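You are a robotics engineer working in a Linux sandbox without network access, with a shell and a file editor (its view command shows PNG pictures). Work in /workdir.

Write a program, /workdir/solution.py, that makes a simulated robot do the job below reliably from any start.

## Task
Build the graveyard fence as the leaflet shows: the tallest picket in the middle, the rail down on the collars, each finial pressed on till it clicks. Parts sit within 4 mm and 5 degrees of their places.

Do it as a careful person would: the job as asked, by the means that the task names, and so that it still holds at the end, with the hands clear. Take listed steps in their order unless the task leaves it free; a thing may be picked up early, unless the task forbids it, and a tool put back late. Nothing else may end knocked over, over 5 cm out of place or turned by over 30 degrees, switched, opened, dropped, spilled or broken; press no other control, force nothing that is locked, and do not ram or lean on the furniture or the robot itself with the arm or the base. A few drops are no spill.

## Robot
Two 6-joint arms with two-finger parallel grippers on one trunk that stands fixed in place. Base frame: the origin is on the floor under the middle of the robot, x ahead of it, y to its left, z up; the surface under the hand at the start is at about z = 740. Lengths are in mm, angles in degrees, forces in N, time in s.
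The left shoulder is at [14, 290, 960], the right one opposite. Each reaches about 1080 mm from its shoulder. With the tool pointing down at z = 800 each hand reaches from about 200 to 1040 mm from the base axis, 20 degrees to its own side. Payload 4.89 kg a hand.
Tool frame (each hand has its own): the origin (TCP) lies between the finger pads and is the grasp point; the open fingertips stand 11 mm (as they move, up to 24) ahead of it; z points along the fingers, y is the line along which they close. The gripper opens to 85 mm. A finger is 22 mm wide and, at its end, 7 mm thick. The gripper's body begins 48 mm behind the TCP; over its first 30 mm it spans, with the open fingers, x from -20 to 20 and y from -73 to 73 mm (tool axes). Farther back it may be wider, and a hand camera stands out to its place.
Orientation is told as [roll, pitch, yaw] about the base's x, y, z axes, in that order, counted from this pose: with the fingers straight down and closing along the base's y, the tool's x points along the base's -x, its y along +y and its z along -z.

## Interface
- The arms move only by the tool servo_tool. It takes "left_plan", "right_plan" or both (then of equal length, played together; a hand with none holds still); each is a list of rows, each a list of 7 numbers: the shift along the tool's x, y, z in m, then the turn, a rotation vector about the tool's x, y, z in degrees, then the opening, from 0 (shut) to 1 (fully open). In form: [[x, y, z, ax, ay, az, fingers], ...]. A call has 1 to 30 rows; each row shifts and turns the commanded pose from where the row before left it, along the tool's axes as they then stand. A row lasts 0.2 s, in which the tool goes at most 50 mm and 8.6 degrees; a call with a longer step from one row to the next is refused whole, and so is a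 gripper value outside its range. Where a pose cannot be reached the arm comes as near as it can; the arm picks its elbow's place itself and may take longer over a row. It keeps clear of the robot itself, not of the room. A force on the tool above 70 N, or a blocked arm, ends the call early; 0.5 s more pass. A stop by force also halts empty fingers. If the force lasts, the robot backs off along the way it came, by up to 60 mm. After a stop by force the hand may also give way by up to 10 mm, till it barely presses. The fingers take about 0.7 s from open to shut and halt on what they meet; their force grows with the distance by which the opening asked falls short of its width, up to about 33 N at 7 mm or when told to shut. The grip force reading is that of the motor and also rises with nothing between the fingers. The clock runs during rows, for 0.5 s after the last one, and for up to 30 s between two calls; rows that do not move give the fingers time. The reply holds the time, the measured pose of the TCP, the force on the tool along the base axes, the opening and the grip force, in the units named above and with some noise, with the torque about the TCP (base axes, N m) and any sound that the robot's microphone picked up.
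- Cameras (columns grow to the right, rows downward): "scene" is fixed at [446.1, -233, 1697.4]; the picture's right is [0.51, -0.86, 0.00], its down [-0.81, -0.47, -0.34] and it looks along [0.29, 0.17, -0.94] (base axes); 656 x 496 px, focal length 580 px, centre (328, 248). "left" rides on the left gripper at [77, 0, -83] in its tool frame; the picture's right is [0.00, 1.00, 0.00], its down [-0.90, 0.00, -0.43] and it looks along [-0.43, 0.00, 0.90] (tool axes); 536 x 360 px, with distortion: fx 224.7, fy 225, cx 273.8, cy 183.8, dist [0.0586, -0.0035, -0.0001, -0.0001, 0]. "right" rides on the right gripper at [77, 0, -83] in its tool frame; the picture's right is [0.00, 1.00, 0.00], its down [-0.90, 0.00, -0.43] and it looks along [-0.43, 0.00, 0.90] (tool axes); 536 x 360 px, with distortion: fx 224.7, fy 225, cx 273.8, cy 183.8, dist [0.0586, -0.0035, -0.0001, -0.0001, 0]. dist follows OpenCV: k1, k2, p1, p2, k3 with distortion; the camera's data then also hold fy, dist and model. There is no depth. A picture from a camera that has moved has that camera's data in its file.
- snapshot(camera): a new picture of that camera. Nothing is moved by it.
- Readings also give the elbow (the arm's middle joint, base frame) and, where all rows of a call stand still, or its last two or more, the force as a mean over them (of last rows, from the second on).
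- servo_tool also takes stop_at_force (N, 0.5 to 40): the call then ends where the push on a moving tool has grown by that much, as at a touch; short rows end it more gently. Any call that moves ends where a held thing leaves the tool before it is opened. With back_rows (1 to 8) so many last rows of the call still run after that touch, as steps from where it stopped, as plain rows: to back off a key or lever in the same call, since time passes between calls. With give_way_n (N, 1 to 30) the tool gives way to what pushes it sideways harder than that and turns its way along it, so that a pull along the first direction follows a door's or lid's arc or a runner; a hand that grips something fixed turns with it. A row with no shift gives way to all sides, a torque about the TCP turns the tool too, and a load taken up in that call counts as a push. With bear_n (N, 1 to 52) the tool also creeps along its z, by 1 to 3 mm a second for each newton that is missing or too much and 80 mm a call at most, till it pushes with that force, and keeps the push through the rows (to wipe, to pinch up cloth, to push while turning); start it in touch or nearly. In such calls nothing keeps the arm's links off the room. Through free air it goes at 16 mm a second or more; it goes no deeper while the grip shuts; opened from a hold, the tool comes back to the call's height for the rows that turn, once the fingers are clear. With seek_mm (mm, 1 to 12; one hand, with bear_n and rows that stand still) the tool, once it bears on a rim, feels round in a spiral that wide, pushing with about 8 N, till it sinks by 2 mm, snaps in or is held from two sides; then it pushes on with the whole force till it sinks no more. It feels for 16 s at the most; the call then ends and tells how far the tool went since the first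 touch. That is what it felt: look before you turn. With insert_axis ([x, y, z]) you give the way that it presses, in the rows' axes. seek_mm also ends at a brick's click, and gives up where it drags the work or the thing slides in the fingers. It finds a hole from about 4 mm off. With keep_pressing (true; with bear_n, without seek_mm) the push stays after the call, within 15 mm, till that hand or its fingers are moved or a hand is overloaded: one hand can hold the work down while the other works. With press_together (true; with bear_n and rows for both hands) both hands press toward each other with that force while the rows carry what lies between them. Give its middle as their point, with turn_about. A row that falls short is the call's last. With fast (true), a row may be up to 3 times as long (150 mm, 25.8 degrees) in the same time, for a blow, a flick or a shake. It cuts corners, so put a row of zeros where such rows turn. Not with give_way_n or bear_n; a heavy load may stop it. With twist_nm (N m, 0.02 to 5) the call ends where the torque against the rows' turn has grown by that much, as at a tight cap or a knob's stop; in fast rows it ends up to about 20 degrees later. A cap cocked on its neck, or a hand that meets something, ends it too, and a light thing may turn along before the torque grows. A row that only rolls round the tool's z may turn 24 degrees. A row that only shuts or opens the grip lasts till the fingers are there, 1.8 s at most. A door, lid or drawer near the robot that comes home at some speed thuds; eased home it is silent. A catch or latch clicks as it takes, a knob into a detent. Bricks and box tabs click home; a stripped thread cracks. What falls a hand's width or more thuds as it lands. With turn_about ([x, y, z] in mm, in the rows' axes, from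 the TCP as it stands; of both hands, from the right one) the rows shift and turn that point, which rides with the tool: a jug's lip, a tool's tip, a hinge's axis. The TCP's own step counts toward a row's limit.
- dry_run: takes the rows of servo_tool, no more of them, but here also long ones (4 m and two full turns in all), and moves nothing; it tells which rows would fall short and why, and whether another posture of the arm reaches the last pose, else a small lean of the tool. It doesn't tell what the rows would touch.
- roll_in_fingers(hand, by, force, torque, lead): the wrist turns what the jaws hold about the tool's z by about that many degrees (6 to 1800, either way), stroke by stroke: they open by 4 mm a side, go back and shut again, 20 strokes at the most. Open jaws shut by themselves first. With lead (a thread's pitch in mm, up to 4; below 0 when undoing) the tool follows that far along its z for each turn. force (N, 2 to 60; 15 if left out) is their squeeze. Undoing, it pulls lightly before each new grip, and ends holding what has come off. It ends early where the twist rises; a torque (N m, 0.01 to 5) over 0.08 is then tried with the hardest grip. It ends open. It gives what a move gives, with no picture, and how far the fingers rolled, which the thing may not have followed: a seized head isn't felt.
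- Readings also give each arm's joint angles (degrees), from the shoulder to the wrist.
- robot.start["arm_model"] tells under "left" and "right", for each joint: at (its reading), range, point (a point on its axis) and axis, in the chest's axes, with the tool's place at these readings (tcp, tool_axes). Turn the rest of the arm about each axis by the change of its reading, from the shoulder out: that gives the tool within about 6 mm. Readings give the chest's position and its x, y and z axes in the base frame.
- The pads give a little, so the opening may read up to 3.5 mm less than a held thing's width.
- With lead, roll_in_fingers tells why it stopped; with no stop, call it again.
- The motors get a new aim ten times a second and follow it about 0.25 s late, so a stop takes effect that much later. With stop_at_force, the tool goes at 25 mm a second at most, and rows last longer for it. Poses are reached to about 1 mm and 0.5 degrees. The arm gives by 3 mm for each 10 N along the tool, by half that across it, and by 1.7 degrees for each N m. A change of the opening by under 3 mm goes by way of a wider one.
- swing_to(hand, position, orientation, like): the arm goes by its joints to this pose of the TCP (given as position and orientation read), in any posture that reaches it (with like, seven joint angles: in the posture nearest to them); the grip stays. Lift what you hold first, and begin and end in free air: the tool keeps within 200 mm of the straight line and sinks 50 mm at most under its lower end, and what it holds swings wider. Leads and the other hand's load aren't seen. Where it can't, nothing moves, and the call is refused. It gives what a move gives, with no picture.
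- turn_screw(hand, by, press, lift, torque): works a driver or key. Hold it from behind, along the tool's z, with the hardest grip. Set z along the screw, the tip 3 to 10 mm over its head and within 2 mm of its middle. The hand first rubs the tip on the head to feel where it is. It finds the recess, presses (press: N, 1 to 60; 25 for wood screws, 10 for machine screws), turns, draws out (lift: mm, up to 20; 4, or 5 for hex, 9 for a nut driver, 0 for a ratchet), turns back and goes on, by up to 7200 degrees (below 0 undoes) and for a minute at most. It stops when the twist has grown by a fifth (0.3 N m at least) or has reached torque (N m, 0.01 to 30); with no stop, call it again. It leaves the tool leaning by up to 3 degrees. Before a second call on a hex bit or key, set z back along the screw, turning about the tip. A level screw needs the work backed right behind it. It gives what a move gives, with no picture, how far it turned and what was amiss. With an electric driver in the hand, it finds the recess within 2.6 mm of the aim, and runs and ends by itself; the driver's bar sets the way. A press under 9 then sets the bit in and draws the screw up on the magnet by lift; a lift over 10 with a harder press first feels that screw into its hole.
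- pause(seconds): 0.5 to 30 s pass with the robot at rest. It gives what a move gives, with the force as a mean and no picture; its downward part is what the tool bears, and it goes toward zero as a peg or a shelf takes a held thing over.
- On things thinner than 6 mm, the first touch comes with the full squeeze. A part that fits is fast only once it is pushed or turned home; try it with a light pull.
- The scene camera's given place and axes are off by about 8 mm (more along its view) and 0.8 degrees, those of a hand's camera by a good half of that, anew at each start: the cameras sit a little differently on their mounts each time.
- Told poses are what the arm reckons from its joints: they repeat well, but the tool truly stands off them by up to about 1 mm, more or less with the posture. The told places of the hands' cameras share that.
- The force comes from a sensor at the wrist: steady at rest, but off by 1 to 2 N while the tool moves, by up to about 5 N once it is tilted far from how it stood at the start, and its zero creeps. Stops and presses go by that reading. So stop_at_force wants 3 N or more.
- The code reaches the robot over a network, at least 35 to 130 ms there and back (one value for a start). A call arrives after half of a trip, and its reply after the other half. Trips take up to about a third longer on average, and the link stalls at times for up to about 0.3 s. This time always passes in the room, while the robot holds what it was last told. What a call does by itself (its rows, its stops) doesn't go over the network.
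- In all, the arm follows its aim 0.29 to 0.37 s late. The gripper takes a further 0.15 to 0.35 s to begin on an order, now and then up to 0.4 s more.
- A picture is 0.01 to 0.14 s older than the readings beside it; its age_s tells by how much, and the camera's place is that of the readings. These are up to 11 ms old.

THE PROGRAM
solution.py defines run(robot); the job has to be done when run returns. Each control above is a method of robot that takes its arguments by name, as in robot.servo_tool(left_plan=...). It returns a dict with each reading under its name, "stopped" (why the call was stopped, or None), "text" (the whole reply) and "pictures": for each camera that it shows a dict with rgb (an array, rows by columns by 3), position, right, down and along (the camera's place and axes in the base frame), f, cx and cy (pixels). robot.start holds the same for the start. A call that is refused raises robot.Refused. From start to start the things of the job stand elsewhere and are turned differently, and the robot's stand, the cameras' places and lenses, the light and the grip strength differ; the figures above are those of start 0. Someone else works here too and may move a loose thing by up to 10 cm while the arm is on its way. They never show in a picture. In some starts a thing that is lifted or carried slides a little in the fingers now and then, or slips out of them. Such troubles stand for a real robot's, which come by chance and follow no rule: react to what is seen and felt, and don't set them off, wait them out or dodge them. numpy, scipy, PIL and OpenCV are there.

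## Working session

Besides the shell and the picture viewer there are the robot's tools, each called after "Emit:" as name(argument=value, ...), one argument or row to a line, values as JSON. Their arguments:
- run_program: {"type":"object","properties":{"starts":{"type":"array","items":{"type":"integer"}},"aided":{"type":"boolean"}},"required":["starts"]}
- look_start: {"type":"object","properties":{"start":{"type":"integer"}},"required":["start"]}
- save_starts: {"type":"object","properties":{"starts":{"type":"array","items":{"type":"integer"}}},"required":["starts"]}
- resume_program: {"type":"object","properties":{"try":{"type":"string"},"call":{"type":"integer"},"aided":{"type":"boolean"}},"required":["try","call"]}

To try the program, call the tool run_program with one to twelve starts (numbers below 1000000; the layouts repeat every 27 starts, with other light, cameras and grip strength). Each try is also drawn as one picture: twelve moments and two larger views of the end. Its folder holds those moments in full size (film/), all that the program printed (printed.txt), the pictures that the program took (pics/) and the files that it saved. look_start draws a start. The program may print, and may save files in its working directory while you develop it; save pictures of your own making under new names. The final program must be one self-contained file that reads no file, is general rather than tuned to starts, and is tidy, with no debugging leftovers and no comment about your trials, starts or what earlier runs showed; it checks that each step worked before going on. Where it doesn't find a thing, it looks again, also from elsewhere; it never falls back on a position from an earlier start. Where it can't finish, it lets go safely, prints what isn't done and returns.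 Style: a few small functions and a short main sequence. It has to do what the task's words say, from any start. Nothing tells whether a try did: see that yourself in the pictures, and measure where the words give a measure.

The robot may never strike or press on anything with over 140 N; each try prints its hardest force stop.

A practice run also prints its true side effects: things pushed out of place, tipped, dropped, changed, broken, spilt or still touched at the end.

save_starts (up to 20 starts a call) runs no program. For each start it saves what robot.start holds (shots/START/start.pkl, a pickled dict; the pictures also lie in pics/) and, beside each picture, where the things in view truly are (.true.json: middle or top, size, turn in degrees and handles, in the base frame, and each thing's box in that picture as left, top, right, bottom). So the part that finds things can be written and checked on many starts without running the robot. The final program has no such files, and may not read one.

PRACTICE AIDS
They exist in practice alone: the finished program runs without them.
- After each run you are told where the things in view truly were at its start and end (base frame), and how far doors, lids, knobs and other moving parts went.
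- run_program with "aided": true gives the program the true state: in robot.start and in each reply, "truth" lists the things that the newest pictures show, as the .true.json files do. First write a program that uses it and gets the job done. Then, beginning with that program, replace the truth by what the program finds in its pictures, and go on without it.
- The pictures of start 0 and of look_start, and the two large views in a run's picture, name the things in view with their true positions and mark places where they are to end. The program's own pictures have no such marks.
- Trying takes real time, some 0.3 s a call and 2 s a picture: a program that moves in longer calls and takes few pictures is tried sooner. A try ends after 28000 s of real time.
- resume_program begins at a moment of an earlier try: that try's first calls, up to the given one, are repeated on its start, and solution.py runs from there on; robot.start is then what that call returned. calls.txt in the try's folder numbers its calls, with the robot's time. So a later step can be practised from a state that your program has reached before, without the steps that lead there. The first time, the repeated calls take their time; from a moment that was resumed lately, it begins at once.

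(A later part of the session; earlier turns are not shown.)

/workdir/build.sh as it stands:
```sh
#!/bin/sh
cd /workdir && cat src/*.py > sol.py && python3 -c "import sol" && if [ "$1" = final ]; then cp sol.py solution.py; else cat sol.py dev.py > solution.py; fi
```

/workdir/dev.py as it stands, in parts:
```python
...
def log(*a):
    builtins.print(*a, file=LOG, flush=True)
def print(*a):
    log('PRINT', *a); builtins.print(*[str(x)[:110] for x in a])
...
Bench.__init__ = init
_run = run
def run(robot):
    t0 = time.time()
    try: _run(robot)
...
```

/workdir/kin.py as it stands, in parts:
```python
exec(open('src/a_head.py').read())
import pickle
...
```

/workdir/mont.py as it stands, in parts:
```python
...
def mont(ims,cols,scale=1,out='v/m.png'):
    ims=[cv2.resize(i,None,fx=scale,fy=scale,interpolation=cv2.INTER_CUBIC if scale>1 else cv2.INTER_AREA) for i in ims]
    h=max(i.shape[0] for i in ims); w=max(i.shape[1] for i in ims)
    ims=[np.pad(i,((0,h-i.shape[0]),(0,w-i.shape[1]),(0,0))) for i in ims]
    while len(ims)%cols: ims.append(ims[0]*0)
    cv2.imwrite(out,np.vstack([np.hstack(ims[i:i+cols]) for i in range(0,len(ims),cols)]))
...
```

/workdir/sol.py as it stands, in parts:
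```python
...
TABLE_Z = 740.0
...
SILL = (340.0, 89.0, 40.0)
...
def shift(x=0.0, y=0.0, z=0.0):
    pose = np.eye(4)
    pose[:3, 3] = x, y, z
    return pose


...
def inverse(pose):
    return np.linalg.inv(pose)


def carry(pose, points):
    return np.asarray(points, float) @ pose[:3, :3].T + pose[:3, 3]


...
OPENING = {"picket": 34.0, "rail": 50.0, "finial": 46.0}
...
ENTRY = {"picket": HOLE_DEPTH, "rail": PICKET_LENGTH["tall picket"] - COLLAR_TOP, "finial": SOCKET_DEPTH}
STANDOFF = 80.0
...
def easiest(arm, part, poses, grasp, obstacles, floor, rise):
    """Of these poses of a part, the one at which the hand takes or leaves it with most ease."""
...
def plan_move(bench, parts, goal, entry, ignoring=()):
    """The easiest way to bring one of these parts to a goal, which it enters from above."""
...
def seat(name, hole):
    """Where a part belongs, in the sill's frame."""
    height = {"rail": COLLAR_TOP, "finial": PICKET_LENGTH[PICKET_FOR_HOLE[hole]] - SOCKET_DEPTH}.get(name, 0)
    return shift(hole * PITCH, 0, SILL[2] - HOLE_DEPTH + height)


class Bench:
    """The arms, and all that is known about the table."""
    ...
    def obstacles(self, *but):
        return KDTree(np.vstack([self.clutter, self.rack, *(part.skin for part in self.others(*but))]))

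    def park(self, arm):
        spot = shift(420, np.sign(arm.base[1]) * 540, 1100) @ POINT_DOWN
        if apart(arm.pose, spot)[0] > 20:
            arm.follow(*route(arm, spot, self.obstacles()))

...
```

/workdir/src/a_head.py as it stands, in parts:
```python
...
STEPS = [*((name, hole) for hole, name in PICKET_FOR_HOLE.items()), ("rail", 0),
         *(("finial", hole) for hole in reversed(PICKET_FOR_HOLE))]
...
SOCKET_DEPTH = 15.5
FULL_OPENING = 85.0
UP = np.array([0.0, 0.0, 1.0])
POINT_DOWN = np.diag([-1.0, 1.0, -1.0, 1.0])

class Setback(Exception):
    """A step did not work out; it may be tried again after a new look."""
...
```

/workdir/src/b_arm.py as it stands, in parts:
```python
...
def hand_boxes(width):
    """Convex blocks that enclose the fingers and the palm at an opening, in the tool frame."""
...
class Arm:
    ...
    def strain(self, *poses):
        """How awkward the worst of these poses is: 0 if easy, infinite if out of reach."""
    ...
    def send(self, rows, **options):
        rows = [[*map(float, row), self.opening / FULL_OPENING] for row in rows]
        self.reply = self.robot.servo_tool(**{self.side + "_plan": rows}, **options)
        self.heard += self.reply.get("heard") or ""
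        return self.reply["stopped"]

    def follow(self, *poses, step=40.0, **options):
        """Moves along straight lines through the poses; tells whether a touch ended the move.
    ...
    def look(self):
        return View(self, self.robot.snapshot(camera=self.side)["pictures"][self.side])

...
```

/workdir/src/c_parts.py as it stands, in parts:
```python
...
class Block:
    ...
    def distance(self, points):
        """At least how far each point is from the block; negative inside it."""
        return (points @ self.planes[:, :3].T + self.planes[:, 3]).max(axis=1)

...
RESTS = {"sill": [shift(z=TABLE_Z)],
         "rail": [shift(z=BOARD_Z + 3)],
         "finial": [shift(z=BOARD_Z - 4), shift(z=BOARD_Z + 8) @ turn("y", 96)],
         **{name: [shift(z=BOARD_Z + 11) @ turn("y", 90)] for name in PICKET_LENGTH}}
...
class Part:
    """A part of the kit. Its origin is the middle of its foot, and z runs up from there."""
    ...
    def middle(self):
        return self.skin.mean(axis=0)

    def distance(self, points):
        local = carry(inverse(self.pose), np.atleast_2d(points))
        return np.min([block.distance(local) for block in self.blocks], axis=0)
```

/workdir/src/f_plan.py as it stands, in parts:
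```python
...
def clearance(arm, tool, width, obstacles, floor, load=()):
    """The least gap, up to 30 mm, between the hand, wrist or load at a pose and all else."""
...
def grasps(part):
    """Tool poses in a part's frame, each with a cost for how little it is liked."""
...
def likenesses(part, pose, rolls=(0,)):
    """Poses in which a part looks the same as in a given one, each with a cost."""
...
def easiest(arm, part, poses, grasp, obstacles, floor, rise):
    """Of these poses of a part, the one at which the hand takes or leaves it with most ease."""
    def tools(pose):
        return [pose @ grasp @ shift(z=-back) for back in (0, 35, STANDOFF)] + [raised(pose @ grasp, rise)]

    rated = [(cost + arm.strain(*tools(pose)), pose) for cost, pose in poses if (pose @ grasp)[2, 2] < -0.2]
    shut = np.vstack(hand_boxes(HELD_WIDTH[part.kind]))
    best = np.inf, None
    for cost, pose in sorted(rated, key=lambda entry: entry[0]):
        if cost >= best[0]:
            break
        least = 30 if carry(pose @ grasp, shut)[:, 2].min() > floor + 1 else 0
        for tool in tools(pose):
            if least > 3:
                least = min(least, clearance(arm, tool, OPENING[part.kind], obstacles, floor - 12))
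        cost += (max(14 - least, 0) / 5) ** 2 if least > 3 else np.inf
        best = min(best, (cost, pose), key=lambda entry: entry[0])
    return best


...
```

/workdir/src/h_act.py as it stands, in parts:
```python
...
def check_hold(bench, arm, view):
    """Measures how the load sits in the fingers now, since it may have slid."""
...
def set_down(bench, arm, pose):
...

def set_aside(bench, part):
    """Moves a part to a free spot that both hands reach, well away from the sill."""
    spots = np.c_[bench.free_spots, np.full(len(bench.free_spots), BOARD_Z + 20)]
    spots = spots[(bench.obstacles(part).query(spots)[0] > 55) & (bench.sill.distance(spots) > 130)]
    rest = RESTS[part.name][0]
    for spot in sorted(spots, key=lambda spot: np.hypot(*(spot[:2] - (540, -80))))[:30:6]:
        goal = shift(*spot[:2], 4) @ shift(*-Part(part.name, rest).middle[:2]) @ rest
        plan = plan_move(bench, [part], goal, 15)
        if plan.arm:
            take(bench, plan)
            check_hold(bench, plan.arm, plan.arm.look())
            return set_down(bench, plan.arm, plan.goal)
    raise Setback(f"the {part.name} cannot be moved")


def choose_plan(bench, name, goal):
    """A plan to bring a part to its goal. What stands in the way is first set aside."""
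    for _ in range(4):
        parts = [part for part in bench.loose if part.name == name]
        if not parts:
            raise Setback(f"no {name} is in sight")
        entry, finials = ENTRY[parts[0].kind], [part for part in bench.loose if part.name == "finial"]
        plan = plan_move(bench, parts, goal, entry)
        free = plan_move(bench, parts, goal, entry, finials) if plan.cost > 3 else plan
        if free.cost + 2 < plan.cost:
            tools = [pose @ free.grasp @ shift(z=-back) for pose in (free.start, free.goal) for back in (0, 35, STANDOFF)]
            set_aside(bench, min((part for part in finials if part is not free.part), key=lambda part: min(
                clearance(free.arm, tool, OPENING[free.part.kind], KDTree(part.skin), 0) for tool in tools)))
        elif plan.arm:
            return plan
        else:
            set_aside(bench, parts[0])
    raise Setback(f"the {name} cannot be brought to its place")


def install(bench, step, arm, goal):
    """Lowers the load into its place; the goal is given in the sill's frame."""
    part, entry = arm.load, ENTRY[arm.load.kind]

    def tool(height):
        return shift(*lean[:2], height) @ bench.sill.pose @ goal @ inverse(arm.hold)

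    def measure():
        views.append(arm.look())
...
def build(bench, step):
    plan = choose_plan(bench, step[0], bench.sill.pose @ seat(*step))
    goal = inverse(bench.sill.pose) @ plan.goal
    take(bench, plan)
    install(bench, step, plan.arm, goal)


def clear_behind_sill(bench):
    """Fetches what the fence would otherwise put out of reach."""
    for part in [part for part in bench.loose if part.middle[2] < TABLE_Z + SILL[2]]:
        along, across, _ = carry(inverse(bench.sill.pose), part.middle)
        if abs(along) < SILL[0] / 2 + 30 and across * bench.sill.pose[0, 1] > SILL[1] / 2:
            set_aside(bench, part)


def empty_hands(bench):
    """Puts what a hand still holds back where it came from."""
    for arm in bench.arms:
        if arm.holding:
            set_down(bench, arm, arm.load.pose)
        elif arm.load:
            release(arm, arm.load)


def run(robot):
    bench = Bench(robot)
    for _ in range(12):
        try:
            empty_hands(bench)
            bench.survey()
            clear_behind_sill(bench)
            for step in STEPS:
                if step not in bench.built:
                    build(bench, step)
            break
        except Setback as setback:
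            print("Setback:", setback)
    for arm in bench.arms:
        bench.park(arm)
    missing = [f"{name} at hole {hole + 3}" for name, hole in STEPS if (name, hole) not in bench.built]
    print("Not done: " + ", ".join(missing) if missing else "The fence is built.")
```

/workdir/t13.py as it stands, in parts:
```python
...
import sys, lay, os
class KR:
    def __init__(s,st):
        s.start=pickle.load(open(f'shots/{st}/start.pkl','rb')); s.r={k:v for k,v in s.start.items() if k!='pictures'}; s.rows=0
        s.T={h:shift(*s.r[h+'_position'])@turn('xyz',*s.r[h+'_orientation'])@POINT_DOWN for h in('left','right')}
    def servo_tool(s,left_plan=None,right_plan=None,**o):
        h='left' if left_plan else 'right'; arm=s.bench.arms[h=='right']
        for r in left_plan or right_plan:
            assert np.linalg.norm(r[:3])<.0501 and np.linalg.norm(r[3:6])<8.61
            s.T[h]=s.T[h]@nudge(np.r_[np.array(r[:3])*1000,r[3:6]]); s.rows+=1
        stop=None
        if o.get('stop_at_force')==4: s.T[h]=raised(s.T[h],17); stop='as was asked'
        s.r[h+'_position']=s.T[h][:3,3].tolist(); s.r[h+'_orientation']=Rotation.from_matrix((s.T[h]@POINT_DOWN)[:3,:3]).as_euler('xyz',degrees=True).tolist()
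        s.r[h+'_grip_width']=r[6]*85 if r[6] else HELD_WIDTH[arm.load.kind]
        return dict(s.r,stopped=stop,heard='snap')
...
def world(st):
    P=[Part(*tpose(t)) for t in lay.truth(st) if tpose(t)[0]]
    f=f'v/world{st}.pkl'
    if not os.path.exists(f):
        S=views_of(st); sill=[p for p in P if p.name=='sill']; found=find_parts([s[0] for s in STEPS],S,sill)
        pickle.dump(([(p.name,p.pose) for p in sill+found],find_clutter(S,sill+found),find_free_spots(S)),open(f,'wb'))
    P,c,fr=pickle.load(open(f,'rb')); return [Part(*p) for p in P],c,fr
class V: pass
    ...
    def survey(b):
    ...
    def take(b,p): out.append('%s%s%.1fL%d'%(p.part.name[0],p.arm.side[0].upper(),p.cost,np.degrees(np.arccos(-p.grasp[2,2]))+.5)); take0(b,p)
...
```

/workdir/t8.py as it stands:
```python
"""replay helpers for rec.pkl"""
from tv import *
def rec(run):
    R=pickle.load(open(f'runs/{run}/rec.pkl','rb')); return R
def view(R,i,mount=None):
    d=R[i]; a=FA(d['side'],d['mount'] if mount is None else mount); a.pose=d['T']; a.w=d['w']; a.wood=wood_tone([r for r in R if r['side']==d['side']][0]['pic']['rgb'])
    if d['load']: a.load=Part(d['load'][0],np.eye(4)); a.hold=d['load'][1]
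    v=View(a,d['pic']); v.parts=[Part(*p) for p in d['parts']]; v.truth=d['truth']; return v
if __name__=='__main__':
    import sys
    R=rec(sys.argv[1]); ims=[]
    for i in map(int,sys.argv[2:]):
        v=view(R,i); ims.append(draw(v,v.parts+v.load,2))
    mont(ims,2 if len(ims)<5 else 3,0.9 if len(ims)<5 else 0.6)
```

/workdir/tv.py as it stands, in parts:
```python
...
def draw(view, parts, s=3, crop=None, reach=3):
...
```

```bash
cd /workdir && sed -i 's/^OPENING = .*/OPENING = {"picket": 29.0, "rail": 45.0, "finial": 36.0}/' src/f_plan.py && ./build.sh && python3 t13.py 5 && python3 - <<'EOF'
from t13 import *
P,c,f=world(5); R=KR(5); b=Bench(R); b.sill=P[0]; b.loose=P[1:]; b.clutter=c
p=[p for p in P if p.name=='finial' and not p.upright][0]; print(p.pose, b.sill.distance(carry(p.pose,[(0,0,h) for h in (0,19,35,56)])))
ob=b.obstacles(p)
for cost,g in grasps(p):
    if -g[2,2]<.7:
        for c2,pose in likenesses(p,p.pose):
            print(round(np.degrees(np.arccos(-g[2,2]))),g[:3,3],c2,'tip %.1f'%carry(pose@g,np.vstack(hand_boxes(25)))[:,2].min(),[round(b.arms[1].strain(pose@g),1)],[round(clearance(b.arms[1],pose@g@shift(z=-k),36,ob,728),1) for k in (0,35,80)])
EOF
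```

```text
5 tL0.6L58 mL0.6L58 mR1.3L58 sL0.4L58 sR1.2L58 rL1.1L4 fL0.8L25 fR0.7L25 fL0.8L25 fR0.8L25 <Setback: the finial cannot be moved> <Setback: the finial cannot be moved> <Setback: the finial cannot be moved> rows 1011 8s
[[ -0.1    0.07   0.99 750.91]
 [ -0.01   1.    -0.07 -82.19]
 [ -0.99  -0.01  -0.1  754.09]
 [  0.     0.     0.     1.  ]] [34.21 34.61 34.94 35.38]
50 [-13.79   0.    30.57] 0.0 tip 740.1 [inf] [np.float64(-17.4), np.float64(-29.2), np.float64(-44.2)]
50 [-13.79   0.    30.57] 0.8 tip 736.3 [inf] [np.float64(-25.4), np.float64(-40.9), np.float64(-50.6)]
50 [-13.79   0.    30.57] 0.8 tip 736.3 [inf] [np.float64(-9.6), np.float64(-24.2), np.float64(-38.8)]
50 [-15.7    0.    32.18] 0.0 tip 741.8 [inf] [np.float64(-18.0), np.float64(-30.8), np.float64(-45.8)]
50 [-15.7    0.    32.18] 0.8 tip 738.0 [inf] [np.float64(-27.0), np.float64(-42.3), np.float64(-52.8)]
50 [-15.7    0.    32.18] 0.8 tip 738.0 [inf] [np.float64(-10.9), np.float64(-25.2), np.float64(-39.9)]
62 [-15.89   0.    27.45] 0.0 tip 741.0 [inf] [np.float64(-3.1), np.float64(3.1), np.float64(18.8)]
62 [-15.89   0.    27.45] 0.8 tip 737.2 [inf] [np.float64(-9.5), np.float64(-3.9), np.float64(4.5)]
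62 [-15.89   0.    27.45] 0.8 tip 737.2 [np.float64(0.7)] [np.float64(-1.1), np.float64(8.1), np.float64(27.0)]
62 [-18.1    0.    28.62] 0.0 tip 743.1 [inf] [np.float64(-2.2), np.float64(3.2), np.float64(18.6)]
62 [-18.1    0.    28.62] 0.8 tip 739.3 [inf] [np.float64(-8.0), np.float64(-3.9), np.float64(4.1)]
62 [-18.1    0.    28.62] 0.8 tip 739.3 [np.float64(0.8)] [np.float64(0.2), np.float64(8.6), np.float64(27.4)]
75 [-17.39   0.    23.66] 0.0 tip 742.6 [np.float64(0.1)] [np.float64(2.0), np.float64(3.1), 30]
75 [-17.39   0.    23.66] 0.8 tip 738.8 [np.float64(0.4)] [np.float64(-5.4), np.float64(-1.8), np.float64(22.4)]
75 [-17.39   0.    23.66] 0.8 tip 738.8 [np.float64(0.2)] [np.float64(2.9), np.float64(8.8), np.float64(28.4)]
75 [-19.8    0.    24.31] 0.0 tip 745.0 [np.float64(0.1)] [np.float64(2.4), np.float64(5.2), 30]
75 [-19.8    0.    24.31] 0.8 tip 741.1 [np.float64(0.4)] [np.float64(-3.9), np.float64(-1.1), np.float64(24.2)]
75 [-19.8    0.    24.31] 0.8 tip 741.1 [np.float64(0.2)] [np.float64(3.6), np.float64(11.3), np.float64(28.8)]
```

```bash
cd /workdir && python3 - <<'EOF'
p='src/f_plan.py'; s=open(p).read()
s=s.replace("if least > 3:","if least > 1.5:").replace("if least > 3 else","if least > 1.5 else")
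open(p,'w').write(s)
p='src/b_arm.py'; s=open(p).read()
s=s.replace('''        self.reply = self.robot.servo_tool(**{self.side + "_plan": rows}, **options)
''','''        try:
            self.reply = self.robot.servo_tool(**{self.side + "_plan": rows}, **options)
        except self.robot.Refused as refusal:
            raise Setback(str(refusal)) from refusal
''')
open(p,'w').write(s)
p='src/a_head.py'; s=open(p).read()
s=s.replace("FULL_OPENING = 85.0\n","FULL_OPENING = 85.0\nATTEMPTS = 15\n")
open(p,'w').write(s)
p='src/h_act.py'; s=open(p).read()
s=s[:s.index("def run(robot):")]+'''def assemble(bench):
    empty_hands(bench)
    bench.survey()
    clear_behind_sill(bench)
    for step in STEPS:
        if step not in bench.built:
            build(bench, step)


def withdraw(bench):
    empty_hands(bench)
    for arm in bench.arms:
        bench.park(arm)


def persist(job, bench, attempts):
    for _ in range(attempts):
        try:
            return job(bench)
        except Setback as setback:
            print("Setback:", setback)


def run(robot):
    bench = Bench(robot)
    persist(assemble, bench, ATTEMPTS)
    persist(withdraw, bench, 3)
    missing = [f"{name} at hole {hole + 3}" for name, hole in STEPS if (name, hole) not in bench.built]
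    print("Not done: " + ", ".join(missing) if missing else "The fence is built.")
'''
open(p,'w').write(s)
p='dev.py'; s=open(p).read()
s=s.replace("_run = run\n","_run = run\nATTEMPTS = 4\n")
open(p,'w').write(s)
p='t13.py'; s=open(p).read()
s=s.replace("class KR:\n","class KR:\n    Refused=KeyError\n")
open(p,'w').write(s)
EOF
./build.sh; python3 t13.py 5 18; cat > lg.sh <<'EOF'
#!/bin/sh
# short digest of a run's log
for r in "$@"; do echo "== $r"; grep -E "^(TAKE|SET_|PRINT|found|real|Trace)|thud|left the" runs/$r/log.txt | sed -E 's/ grasp .*//; s/^found ([0-9]+ of [0-9]+).*/found \1/; s/ real .* cpu .*//; s/TAKE //; s/ at \[.*\]//; s/ picket//' | cut -c1-140 | tr '\n' '|'; echo; echo "descents $(grep -c "force': 12" runs/$r/log.txt) installs $(grep -c ^INSTALL runs/$r/log.txt)"; done
EOF
chmod +x lg.sh
```

```text
5 tL0.6L58 mL0.6L58 mR1.3L58 sL0.4L58 sR1.2L58 rL1.1L4 fL0.8L25 fR0.7L25 fL0.8L25 fR0.8L25 <Setback: the finial cannot be moved> <Setback: the finial cannot be moved> <Setback: the finial cannot be moved> rows 1011 8s
18 tL0.6L58 mL0.9L58 mL0.6L58 sL0.5L50 sL0.5L58 rR1.3L4 fR0.8L25 fR0.6L25 fR0.7L25 fR0.7L25 fR0.8L25 <The fence is built.> rows 966 8s
```

```bash
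cd /workdir && cat > t14.py <<'EOF'
from t13 import *
P,c,f=world(5); R=KR(5); b=Bench(R); b.sill=P[0]; b.loose=P[1:]; b.clutter=c
p=[p for p in P if p.name=='finial' and not p.upright][0]
for built in (0,1):
  if built:
    b.loose=[p]; b.built={s:Part(s[0],b.sill.pose@seat(*s)) for s in STEPS[:-1]}
  ob=b.obstacles(p)
  for cost,g in grasps(p):
    if -g[2,2]<.5:
        for arm in b.arms:
            print(built,arm.side,round(np.degrees(np.arccos(-g[2,2]))),g[:3,3],round(easiest(arm,p,likenesses(p,p.pose),g,ob,740,50)[0],1),round(easiest(arm,p,likenesses(p,b.sill.pose@seat('finial',0)),g,ob,740,25)[0],1),round(easiest(arm,p,likenesses(p,shift(560,-80,749)),g,ob,740,25)[0],1))
EOF
python3 t14.py
```

```text
0 left 62 [-15.89   0.    27.45] inf 0.1 inf
0 right 62 [-15.89   0.    27.45] inf 0.2 inf
0 left 62 [-18.1    0.    28.62] inf 0.1 inf
0 right 62 [-18.1    0.    28.62] inf 0.2 inf
0 left 75 [-17.39   0.    23.66] inf 0.1 inf
0 right 75 [-17.39   0.    23.66] 6.4 0.2 inf
0 left 75 [-19.8    0.    24.31] inf 0.1 inf
0 right 75 [-19.8    0.    24.31] 5.3 0.2 inf
1 left 62 [-15.89   0.    27.45] inf 0.7 inf
1 right 62 [-15.89   0.    27.45] inf 0.8 inf
1 left 62 [-18.1    0.    28.62] inf 0.7 inf
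1 right 62 [-18.1    0.    28.62] inf 0.8 inf
1 left 75 [-17.39   0.    23.66] inf 0.7 inf
1 right 75 [-17.39   0.    23.66] inf 0.8 inf
1 left 75 [-19.8    0.    24.31] inf 0.7 inf
1 right 75 [-19.8    0.    24.31] inf 0.8 inf
```

```bash
cd /workdir && python3 - <<'EOF'
p='src/h_act.py'; s=open(p).read()
old=s[s.index("def set_aside"):s.index("def choose_plan")]
s=s.replace(old,'''def resting_places(bench, part):
    """Poses in which a part could be left on the table, in easy reach and well clear of all else."""
    spots, obstacles = KDTree(bench.free_spots), bench.obstacles(part)
    for rest in RESTS[part.name]:
        centred, places = shift(*-Part(part.name, rest).middle[:2], 4) @ rest, []
        for spot in sorted(bench.free_spots, key=lambda spot: np.hypot(*(spot - (560, -80)))):
            skin = Part(part.name, shift(*spot) @ centred).skin[::5]
            if (len(places) < 3 and all(np.hypot(*(spot - other)) > 60 for other in places)
                    and spots.query(skin[:, :2])[0].max() < 35 and obstacles.query(skin)[0].min() > 40
                    and bench.sill.distance(skin).min() > 110):
                places.append(spot)
                yield shift(*spot) @ centred


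def set_aside(bench, part):
    """Moves a part to a free spot, and tells whether there was a way to."""
    for goal in resting_places(bench, part):
        plan = plan_move(bench, [part], goal, 15)
        if plan.arm:
            take(bench, plan)
            check_hold(bench, plan.arm, plan.arm.look())
            set_down(bench, plan.arm, plan.goal)
            return True
    return False


''')
old=s[s.index("def choose_plan"):s.index("def install")]
s=s.replace(old,'''def choose_plan(bench, name, goal):
    """A plan to bring a part to its goal. What stands in the way is first set aside."""
    for _ in range(4):
        parts = [part for part in bench.loose if part.name == name]
        if not parts:
            raise Setback(f"no {name} is in sight")
        entry, finials = ENTRY[parts[0].kind], [part for part in bench.loose if part.name == "finial"]
        plan = plan_move(bench, parts, goal, entry)
        free = plan_move(bench, parts, goal, entry, finials) if plan.cost > 3 else plan
        if free.cost + 2 < plan.cost:
            tools = [pose @ free.grasp @ shift(z=-back) for pose in (free.start, free.goal) for back in (0, 35, STANDOFF)]
            if set_aside(bench, min((part for part in finials if part is not free.part), key=lambda part: min(
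                    clearance(free.arm, tool, OPENING[free.part.kind], KDTree(part.skin), 0) for tool in tools))):
                continue
        if plan.arm:
            return plan
        if not set_aside(bench, parts[0]):
            break
    raise Setback(f"the {name} cannot be brought to its place")


''')
old=s[s.index("def clear_behind_sill"):s.index("def empty_hands")]
s=s.replace(old,'''def clear_around_sill(bench):
    """Fetches finials that the fence would put out of reach."""
    for part in [part for part in bench.loose if part.name == "finial" and part.middle[2] < TABLE_Z + 2 * SILL[2]]:
        along, across, _ = carry(inverse(bench.sill.pose), part.middle)
        if abs(along) < SILL[0] / 2 + 70 and across * bench.sill.pose[0, 1] > (-70 if part.upright else -110):
            set_aside(bench, part)


''').replace("clear_behind_sill","clear_around_sill")
open(p,'w').write(s)
EOF
./build.sh; (python3 t13.py 15 0 > v/a.txt 2>&1 &) ; python3 t13.py 5 17 1 2; sleep 5; cat v/a.txt
```

```text
5 fR7.3L75 down[529, -120] tL0.6L58 mL0.6L58 mR1.3L58 sL0.4L58 sR1.2L58 rL1.1L4 fL0.8L25 fR0.7L25 fL0.8L25 fR0.8L25 fR1.2L38 <The fence is built.> rows 1209 9s
17 fR0.6L12 down[570, -84] tL0.6L58 mR0.9L58 mL0.6L58 sR0.6L58 sL0.3L58 rR1.3L4 fL0.8L25 fR0.7L25 fR0.8L25 fR0.7L25 fR1.0L12 <The fence is built.> rows 1151 13s
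1 fR0.1L25 down[516, -174] tL1.2L58 mR0.8L58 mL1.2L58 sR0.5L58 sL0.4L58 rL1.0L4 fR0.7L25 fR0.7L25 fR0.8L25 fR0.8L25 fR0.8L25 <The fence is built.> rows 1115 10s
2 tL1.7L58 mL0.7L58 mL0.5L58 sL0.3L50 sR1.1L58 rL1.0L4 fL0.7L25 fR0.7L25 fL0.7L25 fR0.8L25 fR0.9L25 <The fence is built.> rows 1051 9s
15 tL1.4L58 fR0.2L25 down[696, -102] mR3.8L66 mL1.8L58 sR3.4L58 sL1.3L58 rR4.9L4 fR0.7L25 fR0.6L25 fR0.7L25 fR0.7L25 fR0.7L25 <The fence is built.> rows 1094 15s
0 tL0.7L58 mR3.3L66 mL1.6L58 fL0.7L25 down[660, -264] sR2.0L58 sL0.5L58 rR4.8L4 fR0.8L25 fR0.6L25 fR1.0L25 fR1.1L25 fR0.7L25 <The fence is built.> rows 1105 21s
```

Emit:
run_program(
  starts=[32,45,42,27],
  aided=true,
)

```text
start 32: the program ran to its end; ended at 588 s after 287 calls; force stops 0; side effects: none; picture: runs/010_start32/film.png
truly, at the start (base frame, mm): fence sill middle [814.0, 119.0, 760.0], turned 87.0 degrees; short picket middle [581.0, 195.0, 765.0], turned -90.0 degrees; medium picket middle [593.0, 95.0, 765.0], turned -90.0 degrees; tall picket middle [606.0, 245.0, 765.0], turned -90.0 degrees; medium picket middle [593.0, 145.0, 765.0], turned -90.0 degrees; short picket middle [581.0, 45.0, 765.0], turned -90.0 degrees; fence rail middle [669.0, -159.0, 764.0], turned -90.0 degrees; finial middle [461.0, -76.0, 768.0], turned -169.0 degrees; finial middle [814.0, -165.0, 768.0], turned -174.0 degrees; finial middle [779.0, -85.0, 752.0], turned -62.0 degrees; finial middle [508.0, -222.0, 777.0], turned 45.0 degrees; finial middle [578.0, -54.0, 777.0], turned 93.0 degrees; blue jeans middle [670.0, 428.0, 804.0], its own corners (two of the hem, then the upper outer ends) [[626.0, 343.0, 807.0], [602.0, 365.0, 808.0], [765.0, 410.0, 812.0], [763.0, 397.0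, 819.0]], the middle of its top edge [771.0, 519.0, 809.0], 25% lying open; folded blue jeans middle [661.0, 429.0, 779.0], turned -89.0 degrees; folded blue jeans middle [667.0, 439.0, 753.0], turned -91.0 degrees; parts board middle [604.0, -20.0, 752.0], turned -90.0 degrees
truly, at the end (base frame, mm): fence sill middle [814.0, 119.0, 760.0], turned 87.0 degrees; short picket middle [808.0, -13.0, 831.0], turned -99.0 degrees; medium picket middle [817.0, 185.0, 844.0], turned -86.0 degrees; tall picket middle [814.0, 119.0, 856.0], turned -85.0 degrees; medium picket middle [811.0, 53.0, 844.0], turned -98.0 degrees; short picket middle [820.0, 251.0, 831.0], turned -88.0 degrees; fence rail middle [814.0, 119.0, 864.0], turned -92.0 degrees; finial middle [817.0, 185.0, 951.0], turned -153.0 degrees; finial middle [811.0, 53.0, 951.0], turned -169.0 degrees; finial middle [814.0, 119.0, 976.0], turned -179.0 degrees; finial middle [808.0, -13.0, 926.0], turned 62.0 degrees; finial middle [820.0, 251.0, 926.0], turned 122.0 degrees; orange t-shirt middle [651.0, -472.0, 793.0], its own corners (two of the hem, then the upper outer ends) [[772.0, -451.0, 795.0], [768.0, -516.0, 790.0], [681.0, -543.0, 791.0], [686.0, -400.0, 793.0]], the middle of its top edge [777.0, -472.0, 789.0], 27% lying open; blue jeans middle [670.0, 428.0, 804.0], its own corners (two of the hem, then the upper outer ends) [[626.0, 343.0, 807.0], [602.0, 365.0, 808.0], [765.0, 410.0, 812.0], [763.0, 397.0, 819.0]], the middle of its top edge [771.0, 519.0, 809.0], 25% lying open; folded orange t-shirt middle [661.0, -478.0, 771.0], turned -89.0 degrees; folded blue jeans middle [661.0, 429.0, 779.0], turned -89.0 degrees
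Setback: the sill is no longer where it was
The fence is built.

start 45: the program ran to its end; ended at 497 s after 259 calls; force stops 0; side effects: none; picture: runs/010_start45/film.png
truly, at the start (base frame, mm): fence sill middle [869.0, -100.0, 760.0], turned -99.0 degrees; short picket middle [630.0, 145.0, 765.0], turned -90.0 degrees; medium picket middle [643.0, 45.0, 765.0], turned -90.0 degrees; tall picket middle [655.0, 195.0, 765.0], turned -90.0 degrees; medium picket middle [643.0, 95.0, 765.0], turned -90.0 degrees; short picket middle [630.0, -5.0, 765.0], turned -90.0 degrees; fence rail middle [526.0, -215.0, 752.0], turned -90.0 degrees; finial middle [669.0, -297.0, 777.0], turned -112.0 degrees; finial middle [582.0, -319.0, 777.0], turned -14.0 degrees; finial middle [515.0, -7.0, 768.0], turned -19.0 degrees; finial middle [745.0, -216.0, 777.0], turned 51.0 degrees; finial middle [671.0, -206.0, 777.0], turned 44.0 degrees; orange t-shirt middle [702.0, -521.0, 793.0], its own corners (two of the hem, then the upper outer ends) [[822.0, -501.0, 795.0], [818.0, -566.0, 790.0], [731.0, -592.0, 791.0], [736.0, -450.0, 793.0]], the middle of its top edge [827.0, -522.0, 789.0], 27% lying open; blue jeans middle [720.0, 379.0, 804.0], its own corners (two of the hem, then the upper outer ends) [[676.0, 293.0, 807.0], [652.0, 316.0, 808.0], [815.0, 360.0, 812.0], [813.0, 347.0, 819.0]], the middle of its top edge [821.0, 469.0, 809.0], 25% lying open; folded orange t-shirt middle [711.0, -528.0, 771.0], turned -89.0 degrees; folded blue jeans middle [711.0, 379.0, 779.0], turned -89.0 degrees
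truly, at the end (base frame, mm): fence sill middle [869.0, -100.0, 760.0], turned -99.0 degrees; short picket middle [848.0, -231.0, 831.0], turned -104.0 degrees; medium picket middle [858.0, -165.0, 844.0], turned -104.0 degrees; tall picket middle [869.0, -100.0, 856.0], turned -118.0 degrees; medium picket middle [879.0, -35.0, 844.0], turned -105.0 degrees; short picket middle [890.0, 30.0, 831.0], turned -106.0 degrees; fence rail middle [868.0, -100.0, 864.0], turned 81.0 degrees; finial middle [848.0, -231.0, 926.0], turned -102.0 degrees; finial middle [890.0, 30.0, 926.0], turned -3.0 degrees; finial middle [868.0, -100.0, 976.0], turned -34.0 degrees; finial middle [880.0, -35.0, 951.0], turned 48.0 degrees; finial middle [859.0, -165.0, 951.0], turned 43.0 degrees; orange t-shirt middle [702.0, -521.0, 793.0], its own corners (two of the hem, then the upper outer ends) [[822.0, -501.0, 795.0], [818.0, -566.0, 790.0], [731.0, -592.0, 791.0], [736.0, -450.0, 793.0]], the middle of its top edge [827.0, -522.0, 789.0], 27% lying open; folded orange t-shirt middle [711.0, -528.0, 771.0], turned -89.0 degrees; blue jeans middle [720.0, 379.0, 804.0], its own corners (two of the hem, then the upper outer ends) [[676.0, 293.0, 807.0], [652.0, 316.0, 808.0], [815.0, 360.0, 812.0], [813.0, 347.0, 819.0]], the middle of its top edge [821.0, 469.0, 809.0], 25% lying open
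Setback: the tall picket is no longer where it was
The fence is built.

start 42: the program ran to its end; ended at 478 s after 245 calls; force stops 0; side effects: none; picture: runs/010_start42/film.png
truly, at the start (base frame, mm): fence sill middle [944.0, -165.0, 760.0], turned -88.0 degrees; short picket middle [702.0, 109.0, 765.0], turned -87.0 degrees; medium picket middle [719.0, 10.0, 765.0], turned -87.0 degrees; tall picket middle [724.0, 160.0, 765.0], turned -87.0 degrees; medium picket middle [717.0, 60.0, 765.0], turned -87.0 degrees; short picket middle [709.0, -41.0, 765.0], turned -87.0 degrees; fence rail middle [808.0, -240.0, 764.0], turned -87.0 degrees; finial middle [567.0, -378.0, 768.0], turned 131.0 degrees; finial middle [727.0, -323.0, 777.0], turned -115.0 degrees; finial middle [667.0, -353.0, 777.0], turned -113.0 degrees; finial middle [624.0, -108.0, 777.0], turned -153.0 degrees; finial middle [753.0, -269.0, 777.0], turned -119.0 degrees; blue jeans middle [770.0, 329.0, 804.0], its own corners (two of the hem, then the upper outer ends) [[726.0, 243.0, 807.0], [702.0, 266.0, 808.0], [865.0, 310.0, 812.0], [863.0, 297.0, 819.0]], the middle of its top edge [871.0, 419.0, 809.0], 25% lying open; folded blue jeans middle [761.0, 329.0, 779.0], turned -89.0 degrees; orange t-shirt middle [752.0, -571.0, 793.0], its own corners (two of the hem, then the upper outer ends) [[872.0, -550.0, 795.0], [868.0, -616.0, 790.0], [781.0, -642.0, 791.0], [786.0, -500.0, 793.0]], the middle of its top edge [877.0, -572.0, 789.0], 27% lying open; parts board middle [736.0, -105.0, 752.0], turned -87.0 degrees
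truly, at the end (base frame, mm): fence sill middle [944.0, -165.0, 760.0], turned -88.0 degrees; short picket middle [939.0, -33.0, 831.0], turned -107.0 degrees; medium picket middle [946.0, -231.0, 844.0], turned -106.0 degrees; tall picket middle [944.0, -165.0, 856.0], turned -117.0 degrees; medium picket middle [941.0, -98.0, 844.0], turned -119.0 degrees; short picket middle [949.0, -296.0, 831.0], turned -108.0 degrees; fence rail middle [944.0, -165.0, 864.0], turned -88.0 degrees; finial middle [939.0, -33.0, 926.0], turned 164.0 degrees; finial middle [946.0, -231.0, 951.0], turned -129.0 degrees; finial middle [949.0, -296.0, 926.0], turned -105.0 degrees; finial middle [944.0, -165.0, 976.0], turned -156.0 degrees; finial middle [941.0, -98.0, 951.0], turned -97.0 degrees
The fence is built.

start 27: the program ran to its end; ended at 772 s after 395 calls; force stops 0; side effects: none; picture: runs/010_start27/film.png
truly, at the start (base frame, mm): fence sill middle [928.0, -131.0, 760.0], turned -88.0 degrees; short picket middle [690.0, 113.0, 765.0], turned -88.0 degrees; medium picket middle [707.0, 13.0, 765.0], turned -88.0 degrees; tall picket middle [713.0, 164.0, 765.0], turned -88.0 degrees; medium picket middle [705.0, 63.0, 765.0], turned -88.0 degrees; short picket middle [697.0, -37.0, 765.0], turned -88.0 degrees; fence rail middle [794.0, -237.0, 764.0], turned -88.0 degrees; finial middle [667.0, -185.0, 777.0], turned -165.0 degrees; finial middle [716.0, -189.0, 777.0], turned -102.0 degrees; finial middle [735.0, -263.0, 777.0], turned 19.0 degrees; finial middle [670.0, -84.0, 777.0], turned 165.0 degrees; finial middle [666.0, -140.0, 777.0], turned 78.0 degrees; orange t-shirt middle [751.0, -572.0, 793.0], its own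 corners (two of the hem, then the upper outer ends) [[872.0, -551.0, 795.0], [868.0, -616.0, 790.0], [781.0, -643.0, 791.0], [786.0, -500.0, 793.0]], the middle of its top edge [877.0, -572.0, 789.0], 27% lying open; folded orange t-shirt middle [761.0, -578.0, 771.0], turned -89.0 degrees; blue jeans middle [770.0, 328.0, 804.0], its own corners (two of the hem, then the upper outer ends) [[726.0, 243.0, 807.0], [702.0, 265.0, 808.0], [865.0, 310.0, 812.0], [863.0, 297.0, 819.0]], the middle of its top edge [871.0, 419.0, 809.0], 25% lying open; folded blue jeans middle [761.0, 329.0, 779.0], turned -89.0 degrees
truly, at the end (base frame, mm): fence sill middle [928.0, -131.0, 760.0], turned -88.0 degrees; short picket middle [923.0, 0.0, 831.0], turned -93.0 degrees; medium picket middle [925.0, -65.0, 844.0], turned -118.0 degrees; tall picket middle [928.0, -131.0, 856.0], turned -117.0 degrees; medium picket middle [931.0, -197.0, 844.0], turned -105.0 degrees; short picket middle [933.0, -263.0, 831.0], turned -120.0 degrees; fence rail middle [927.0, -131.0, 864.0], turned -88.0 degrees; finial middle [923.0, 0.0, 926.0], turned -94.0 degrees; finial middle [928.0, -131.0, 976.0], turned -92.0 degrees; finial middle [933.0, -263.0, 926.0], turned 16.0 degrees; finial middle [925.0, -65.0, 951.0], turned -138.0 degrees; finial middle [931.0, -197.0, 951.0], turned 87.0 degrees
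Setback: the short picket cannot be brought to its place
Setback: the short picket cannot be brought to its place
The fence is built.
```

```bash
cd /workdir; ./lg.sh 010_start32 010_start45 010_start42 010_start27; grep -B7 "PRINT Setback" runs/010_start32/log.txt runs/010_start45/log.txt -h | grep -v miss | cut -c1-170
```

```text
== 010_start32
found 1 of 1|found 11 of 11|SET_ASIDE finial|finial right cost 7.5 lean 75|SET_DOWN [ 529.2 -120.   761. ]|tall left cost 0.6 lean 58|medium left cost 0.6 lean 58|medium right cost 1.3 lean 58|short left cost 0.5 lean 58|short right cost 1.2 lean 58|rail left cost 1.1 lean 4|finial left cost 0.8 lean 25|finial right cost 0.7 lean 25|finial left cost 0.8 lean 25|finial right cost 0.8 lean 25|finial right cost 2.2 lean 75|PRINT Setback: the sill is no longer where it was|SET_DOWN [ 529.  -114.1  762.1]|found 1 of 1|finial right cost 1.8 lean 62|PRINT The fence is built.|real 718.655987739563 cpu 45.24125796|
descents 12 installs 12
== 010_start45
found 1 of 1|found 11 of 11|tall left cost 0.6 lean 58|PRINT Setback: the tall is no longer where it was|found 11 of 11|tall left cost 0.6 lean 58|medium left cost 0.8 lean 58|medium left cost 0.6 lean 58|short left cost 0.5 lean 50|short left cost 0.5 lean 58|rail right cost 1.3 lean 4|finial right cost 0.8 lean 25|finial right cost 0.6 lean 25|finial right cost 0.7 lean 25|finial right cost 0.7 lean 25|finial right cost 0.8 lean 25|PRINT The fence is built.|real 648.9300978183746 cpu 59.949636287|
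descents 11 installs 11
== 010_start42
found 1 of 1|found 11 of 11|tall left cost 0.9 lean 58|SET_ASIDE finial|finial right cost 0.2 lean 25|SET_DOWN [ 696. -102.  749.]|medium right cost 4.7 lean 66|medium left cost 1.3 lean 58|short right cost 3.7 lean 58|short left cost 0.5 lean 58|rail right cost 4.8 lean 4|finial right cost 0.7 lean 25|finial right cost 0.6 lean 25|finial right cost 0.7 lean 25|finial right cost 0.7 lean 25|finial right cost 0.7 lean 25|PRINT The fence is built.|real 607.1761474609375 cpu 50.02501181|
descents 11 installs 11
== 010_start27
found 1 of 1|found 11 of 11|tall left cost 1.3 lean 58|medium left cost 3.3 lean 58|medium left cost 2.1 lean 58|SET_ASIDE finial|finial right cost 1.6 lean 0|SET_DOWN [ 660. -246.  749.]|SET_ASIDE finial|finial right cost 0.0 lean 25|SET_DOWN [ 660. -246.  749.]|SET_ASIDE finial|finial right cost 0.0 lean 25|SET_DOWN [ 660. -246.  749.]|SET_ASIDE finial|finial right cost 0.0 lean 25|SET_DOWN [ 660. -246.  749.]|PRINT Setback: the short cannot be brought to its place|found 8 of 8|SET_ASIDE finial|finial right cost 0.0 lean 25|SET_DOWN [ 660. -318.  749.]|SET_ASIDE finial|finial right cost 0.0 lean 25|SET_DOWN [ 660. -318.  749.]|SET_ASIDE finial|finial right cost 0.0 lean 25|SET_DOWN [ 660. -318.  749.]|SET_ASIDE finial|finial right cost 0.0 lean 25|SET_DOWN [ 660. -318.  749.]|PRINT Setback: the short cannot be brought to its place|found 8 of 8|SET_ASIDE finial|finial left cost 0.6 lean 25|SET_DOWN [ 660. -228.  749.]|short right cost 3.5 lean 58|short left cost 1.3 lean 58|rail right cost 3.7 lean 4|finial right cost 0.7 lean 25|finial right cost 0.6 lean 25|finial right cost 0.7 lean 25|finial right cost 0.7 lean 25|finial right cost 0.7 lean 25|PRINT The fence is built.|real 981.1419892311096 cpu 100.762275636|
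descents 12 installs 11
INSTALL ('finial', 0) real 605 cpu 39
   send 245 r 22  t498 [ 747.   114.  1001.8] F [-0.4  1.5 -1.6] w 25.9  
  look 71 call 246
  fit finial [71] 64 12 moved [ 0.7  0.   1.2 -0.1  0.3  0. ] err [1.5 0.  1.4] tilt 0.3/2
  fit sill [71] 0 0 moved [ 0. -0.  0.  0. -0. -0.] err [ 0.6 -0.6 -0.5] tilt 0.0/0
PRINT Setback: the sill is no longer where it was
--
   send 40 l 8 {'stop_at_force': 6} t111 [627.6 195.7 778.1] F [-0.2 -2.  -1.1] w 28.8  
  look 16 call 41
  fit tall picket [16] 80 68 moved [ 0.5 -0.   0.1 -1.3 -0.2  0.1] err [0.3 2.6 0.7] tilt 88.5/90
   send 42 l 6  t113 [668.2 196.4 847. ] F [-0.9 -1.8 -0.8] w 28.8  
PRINT Setback: the tall picket is no longer where it was
```

```bash
cd /workdir && grep -A3 "SET_ASIDE" runs/010_start27/log.txt | grep TAKE | cut -c1-120; grep -c . runs/010_start27/log.txt; grep "^found" runs/010_start27/log.txt | cut -c1-260; python3 - <<'EOF'
from t8 import *
ims=[]
for run,ii in (('010_start45',(15,16)),('010_start32',(71,))):
    R=rec(run)
    for i in ii:
        v=view(R,i); P=v.parts+v.load
        if i==16: P+=[p for p in view(R,15).parts if p.name=='tall picket']
        ims.append(draw(v,P,2))
mont(ims,2,0.8)
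EOF
```

```text
TAKE finial right cost 1.6 at [ 667.2 -185.   770.9] lean 0 grasp [ 0.  0. 37.] real 253 cpu 34
TAKE finial right cost 0.0 at [ 660.  -245.9  770.7] lean 25 grasp [-7.6  0.  35.3] real 296 cpu 38
TAKE finial right cost 0.0 at [ 660.2 -245.7  770.4] lean 25 grasp [-7.6  0.  35.3] real 322 cpu 40
TAKE finial right cost 0.0 at [ 659.8 -246.1  770.3] lean 25 grasp [-7.6  0.  35.3] real 349 cpu 44
TAKE finial right cost 0.0 at [ 658.9 -245.6  771. ] lean 25 grasp [-7.6  0.  35.3] real 424 cpu 60
TAKE finial right cost 0.0 at [ 660.7 -317.2  770.1] lean 25 grasp [-7.6  0.  35.3] real 463 cpu 63
TAKE finial right cost 0.0 at [ 660.1 -318.5  770.2] lean 25 grasp [-7.6  0.  35.3] real 489 cpu 66
TAKE finial right cost 0.0 at [ 660.3 -317.7  770.2] lean 25 grasp [-7.6  0.  35.3] real 517 cpu 69
TAKE finial left cost 0.6 at [670.  -83.8 771.2] lean 25 grasp [-7.6  0.  35.3] real 594 cpu 84
818
found 1 of 1 s[ 931 -132  756]
found 11 of 11 m[707  14 764] s[699 -37 764] m[705  64 764] t[712 164 763] s[692 113 763] f[670 -84 771] f[ 666 -140  771] r[ 794 -237  761] f[ 667 -185  771] f[ 717 -189  771] f[ 734 -262  771]
found 8 of 8 s[699 -36 763] s[693 114 764] f[670 -84 771] f[ 667 -140  771] r[ 794 -237  761] f[ 659 -246  771] f[ 735 -262  771] f[ 717 -189  771]
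found 8 of 8 s[699 -36 764] s[692 113 763] f[ 666 -140  771] f[ 717 -189  771] f[670 -84 771] r[ 793 -237  762] f[ 659 -317  771] f[ 734 -262  771]
```

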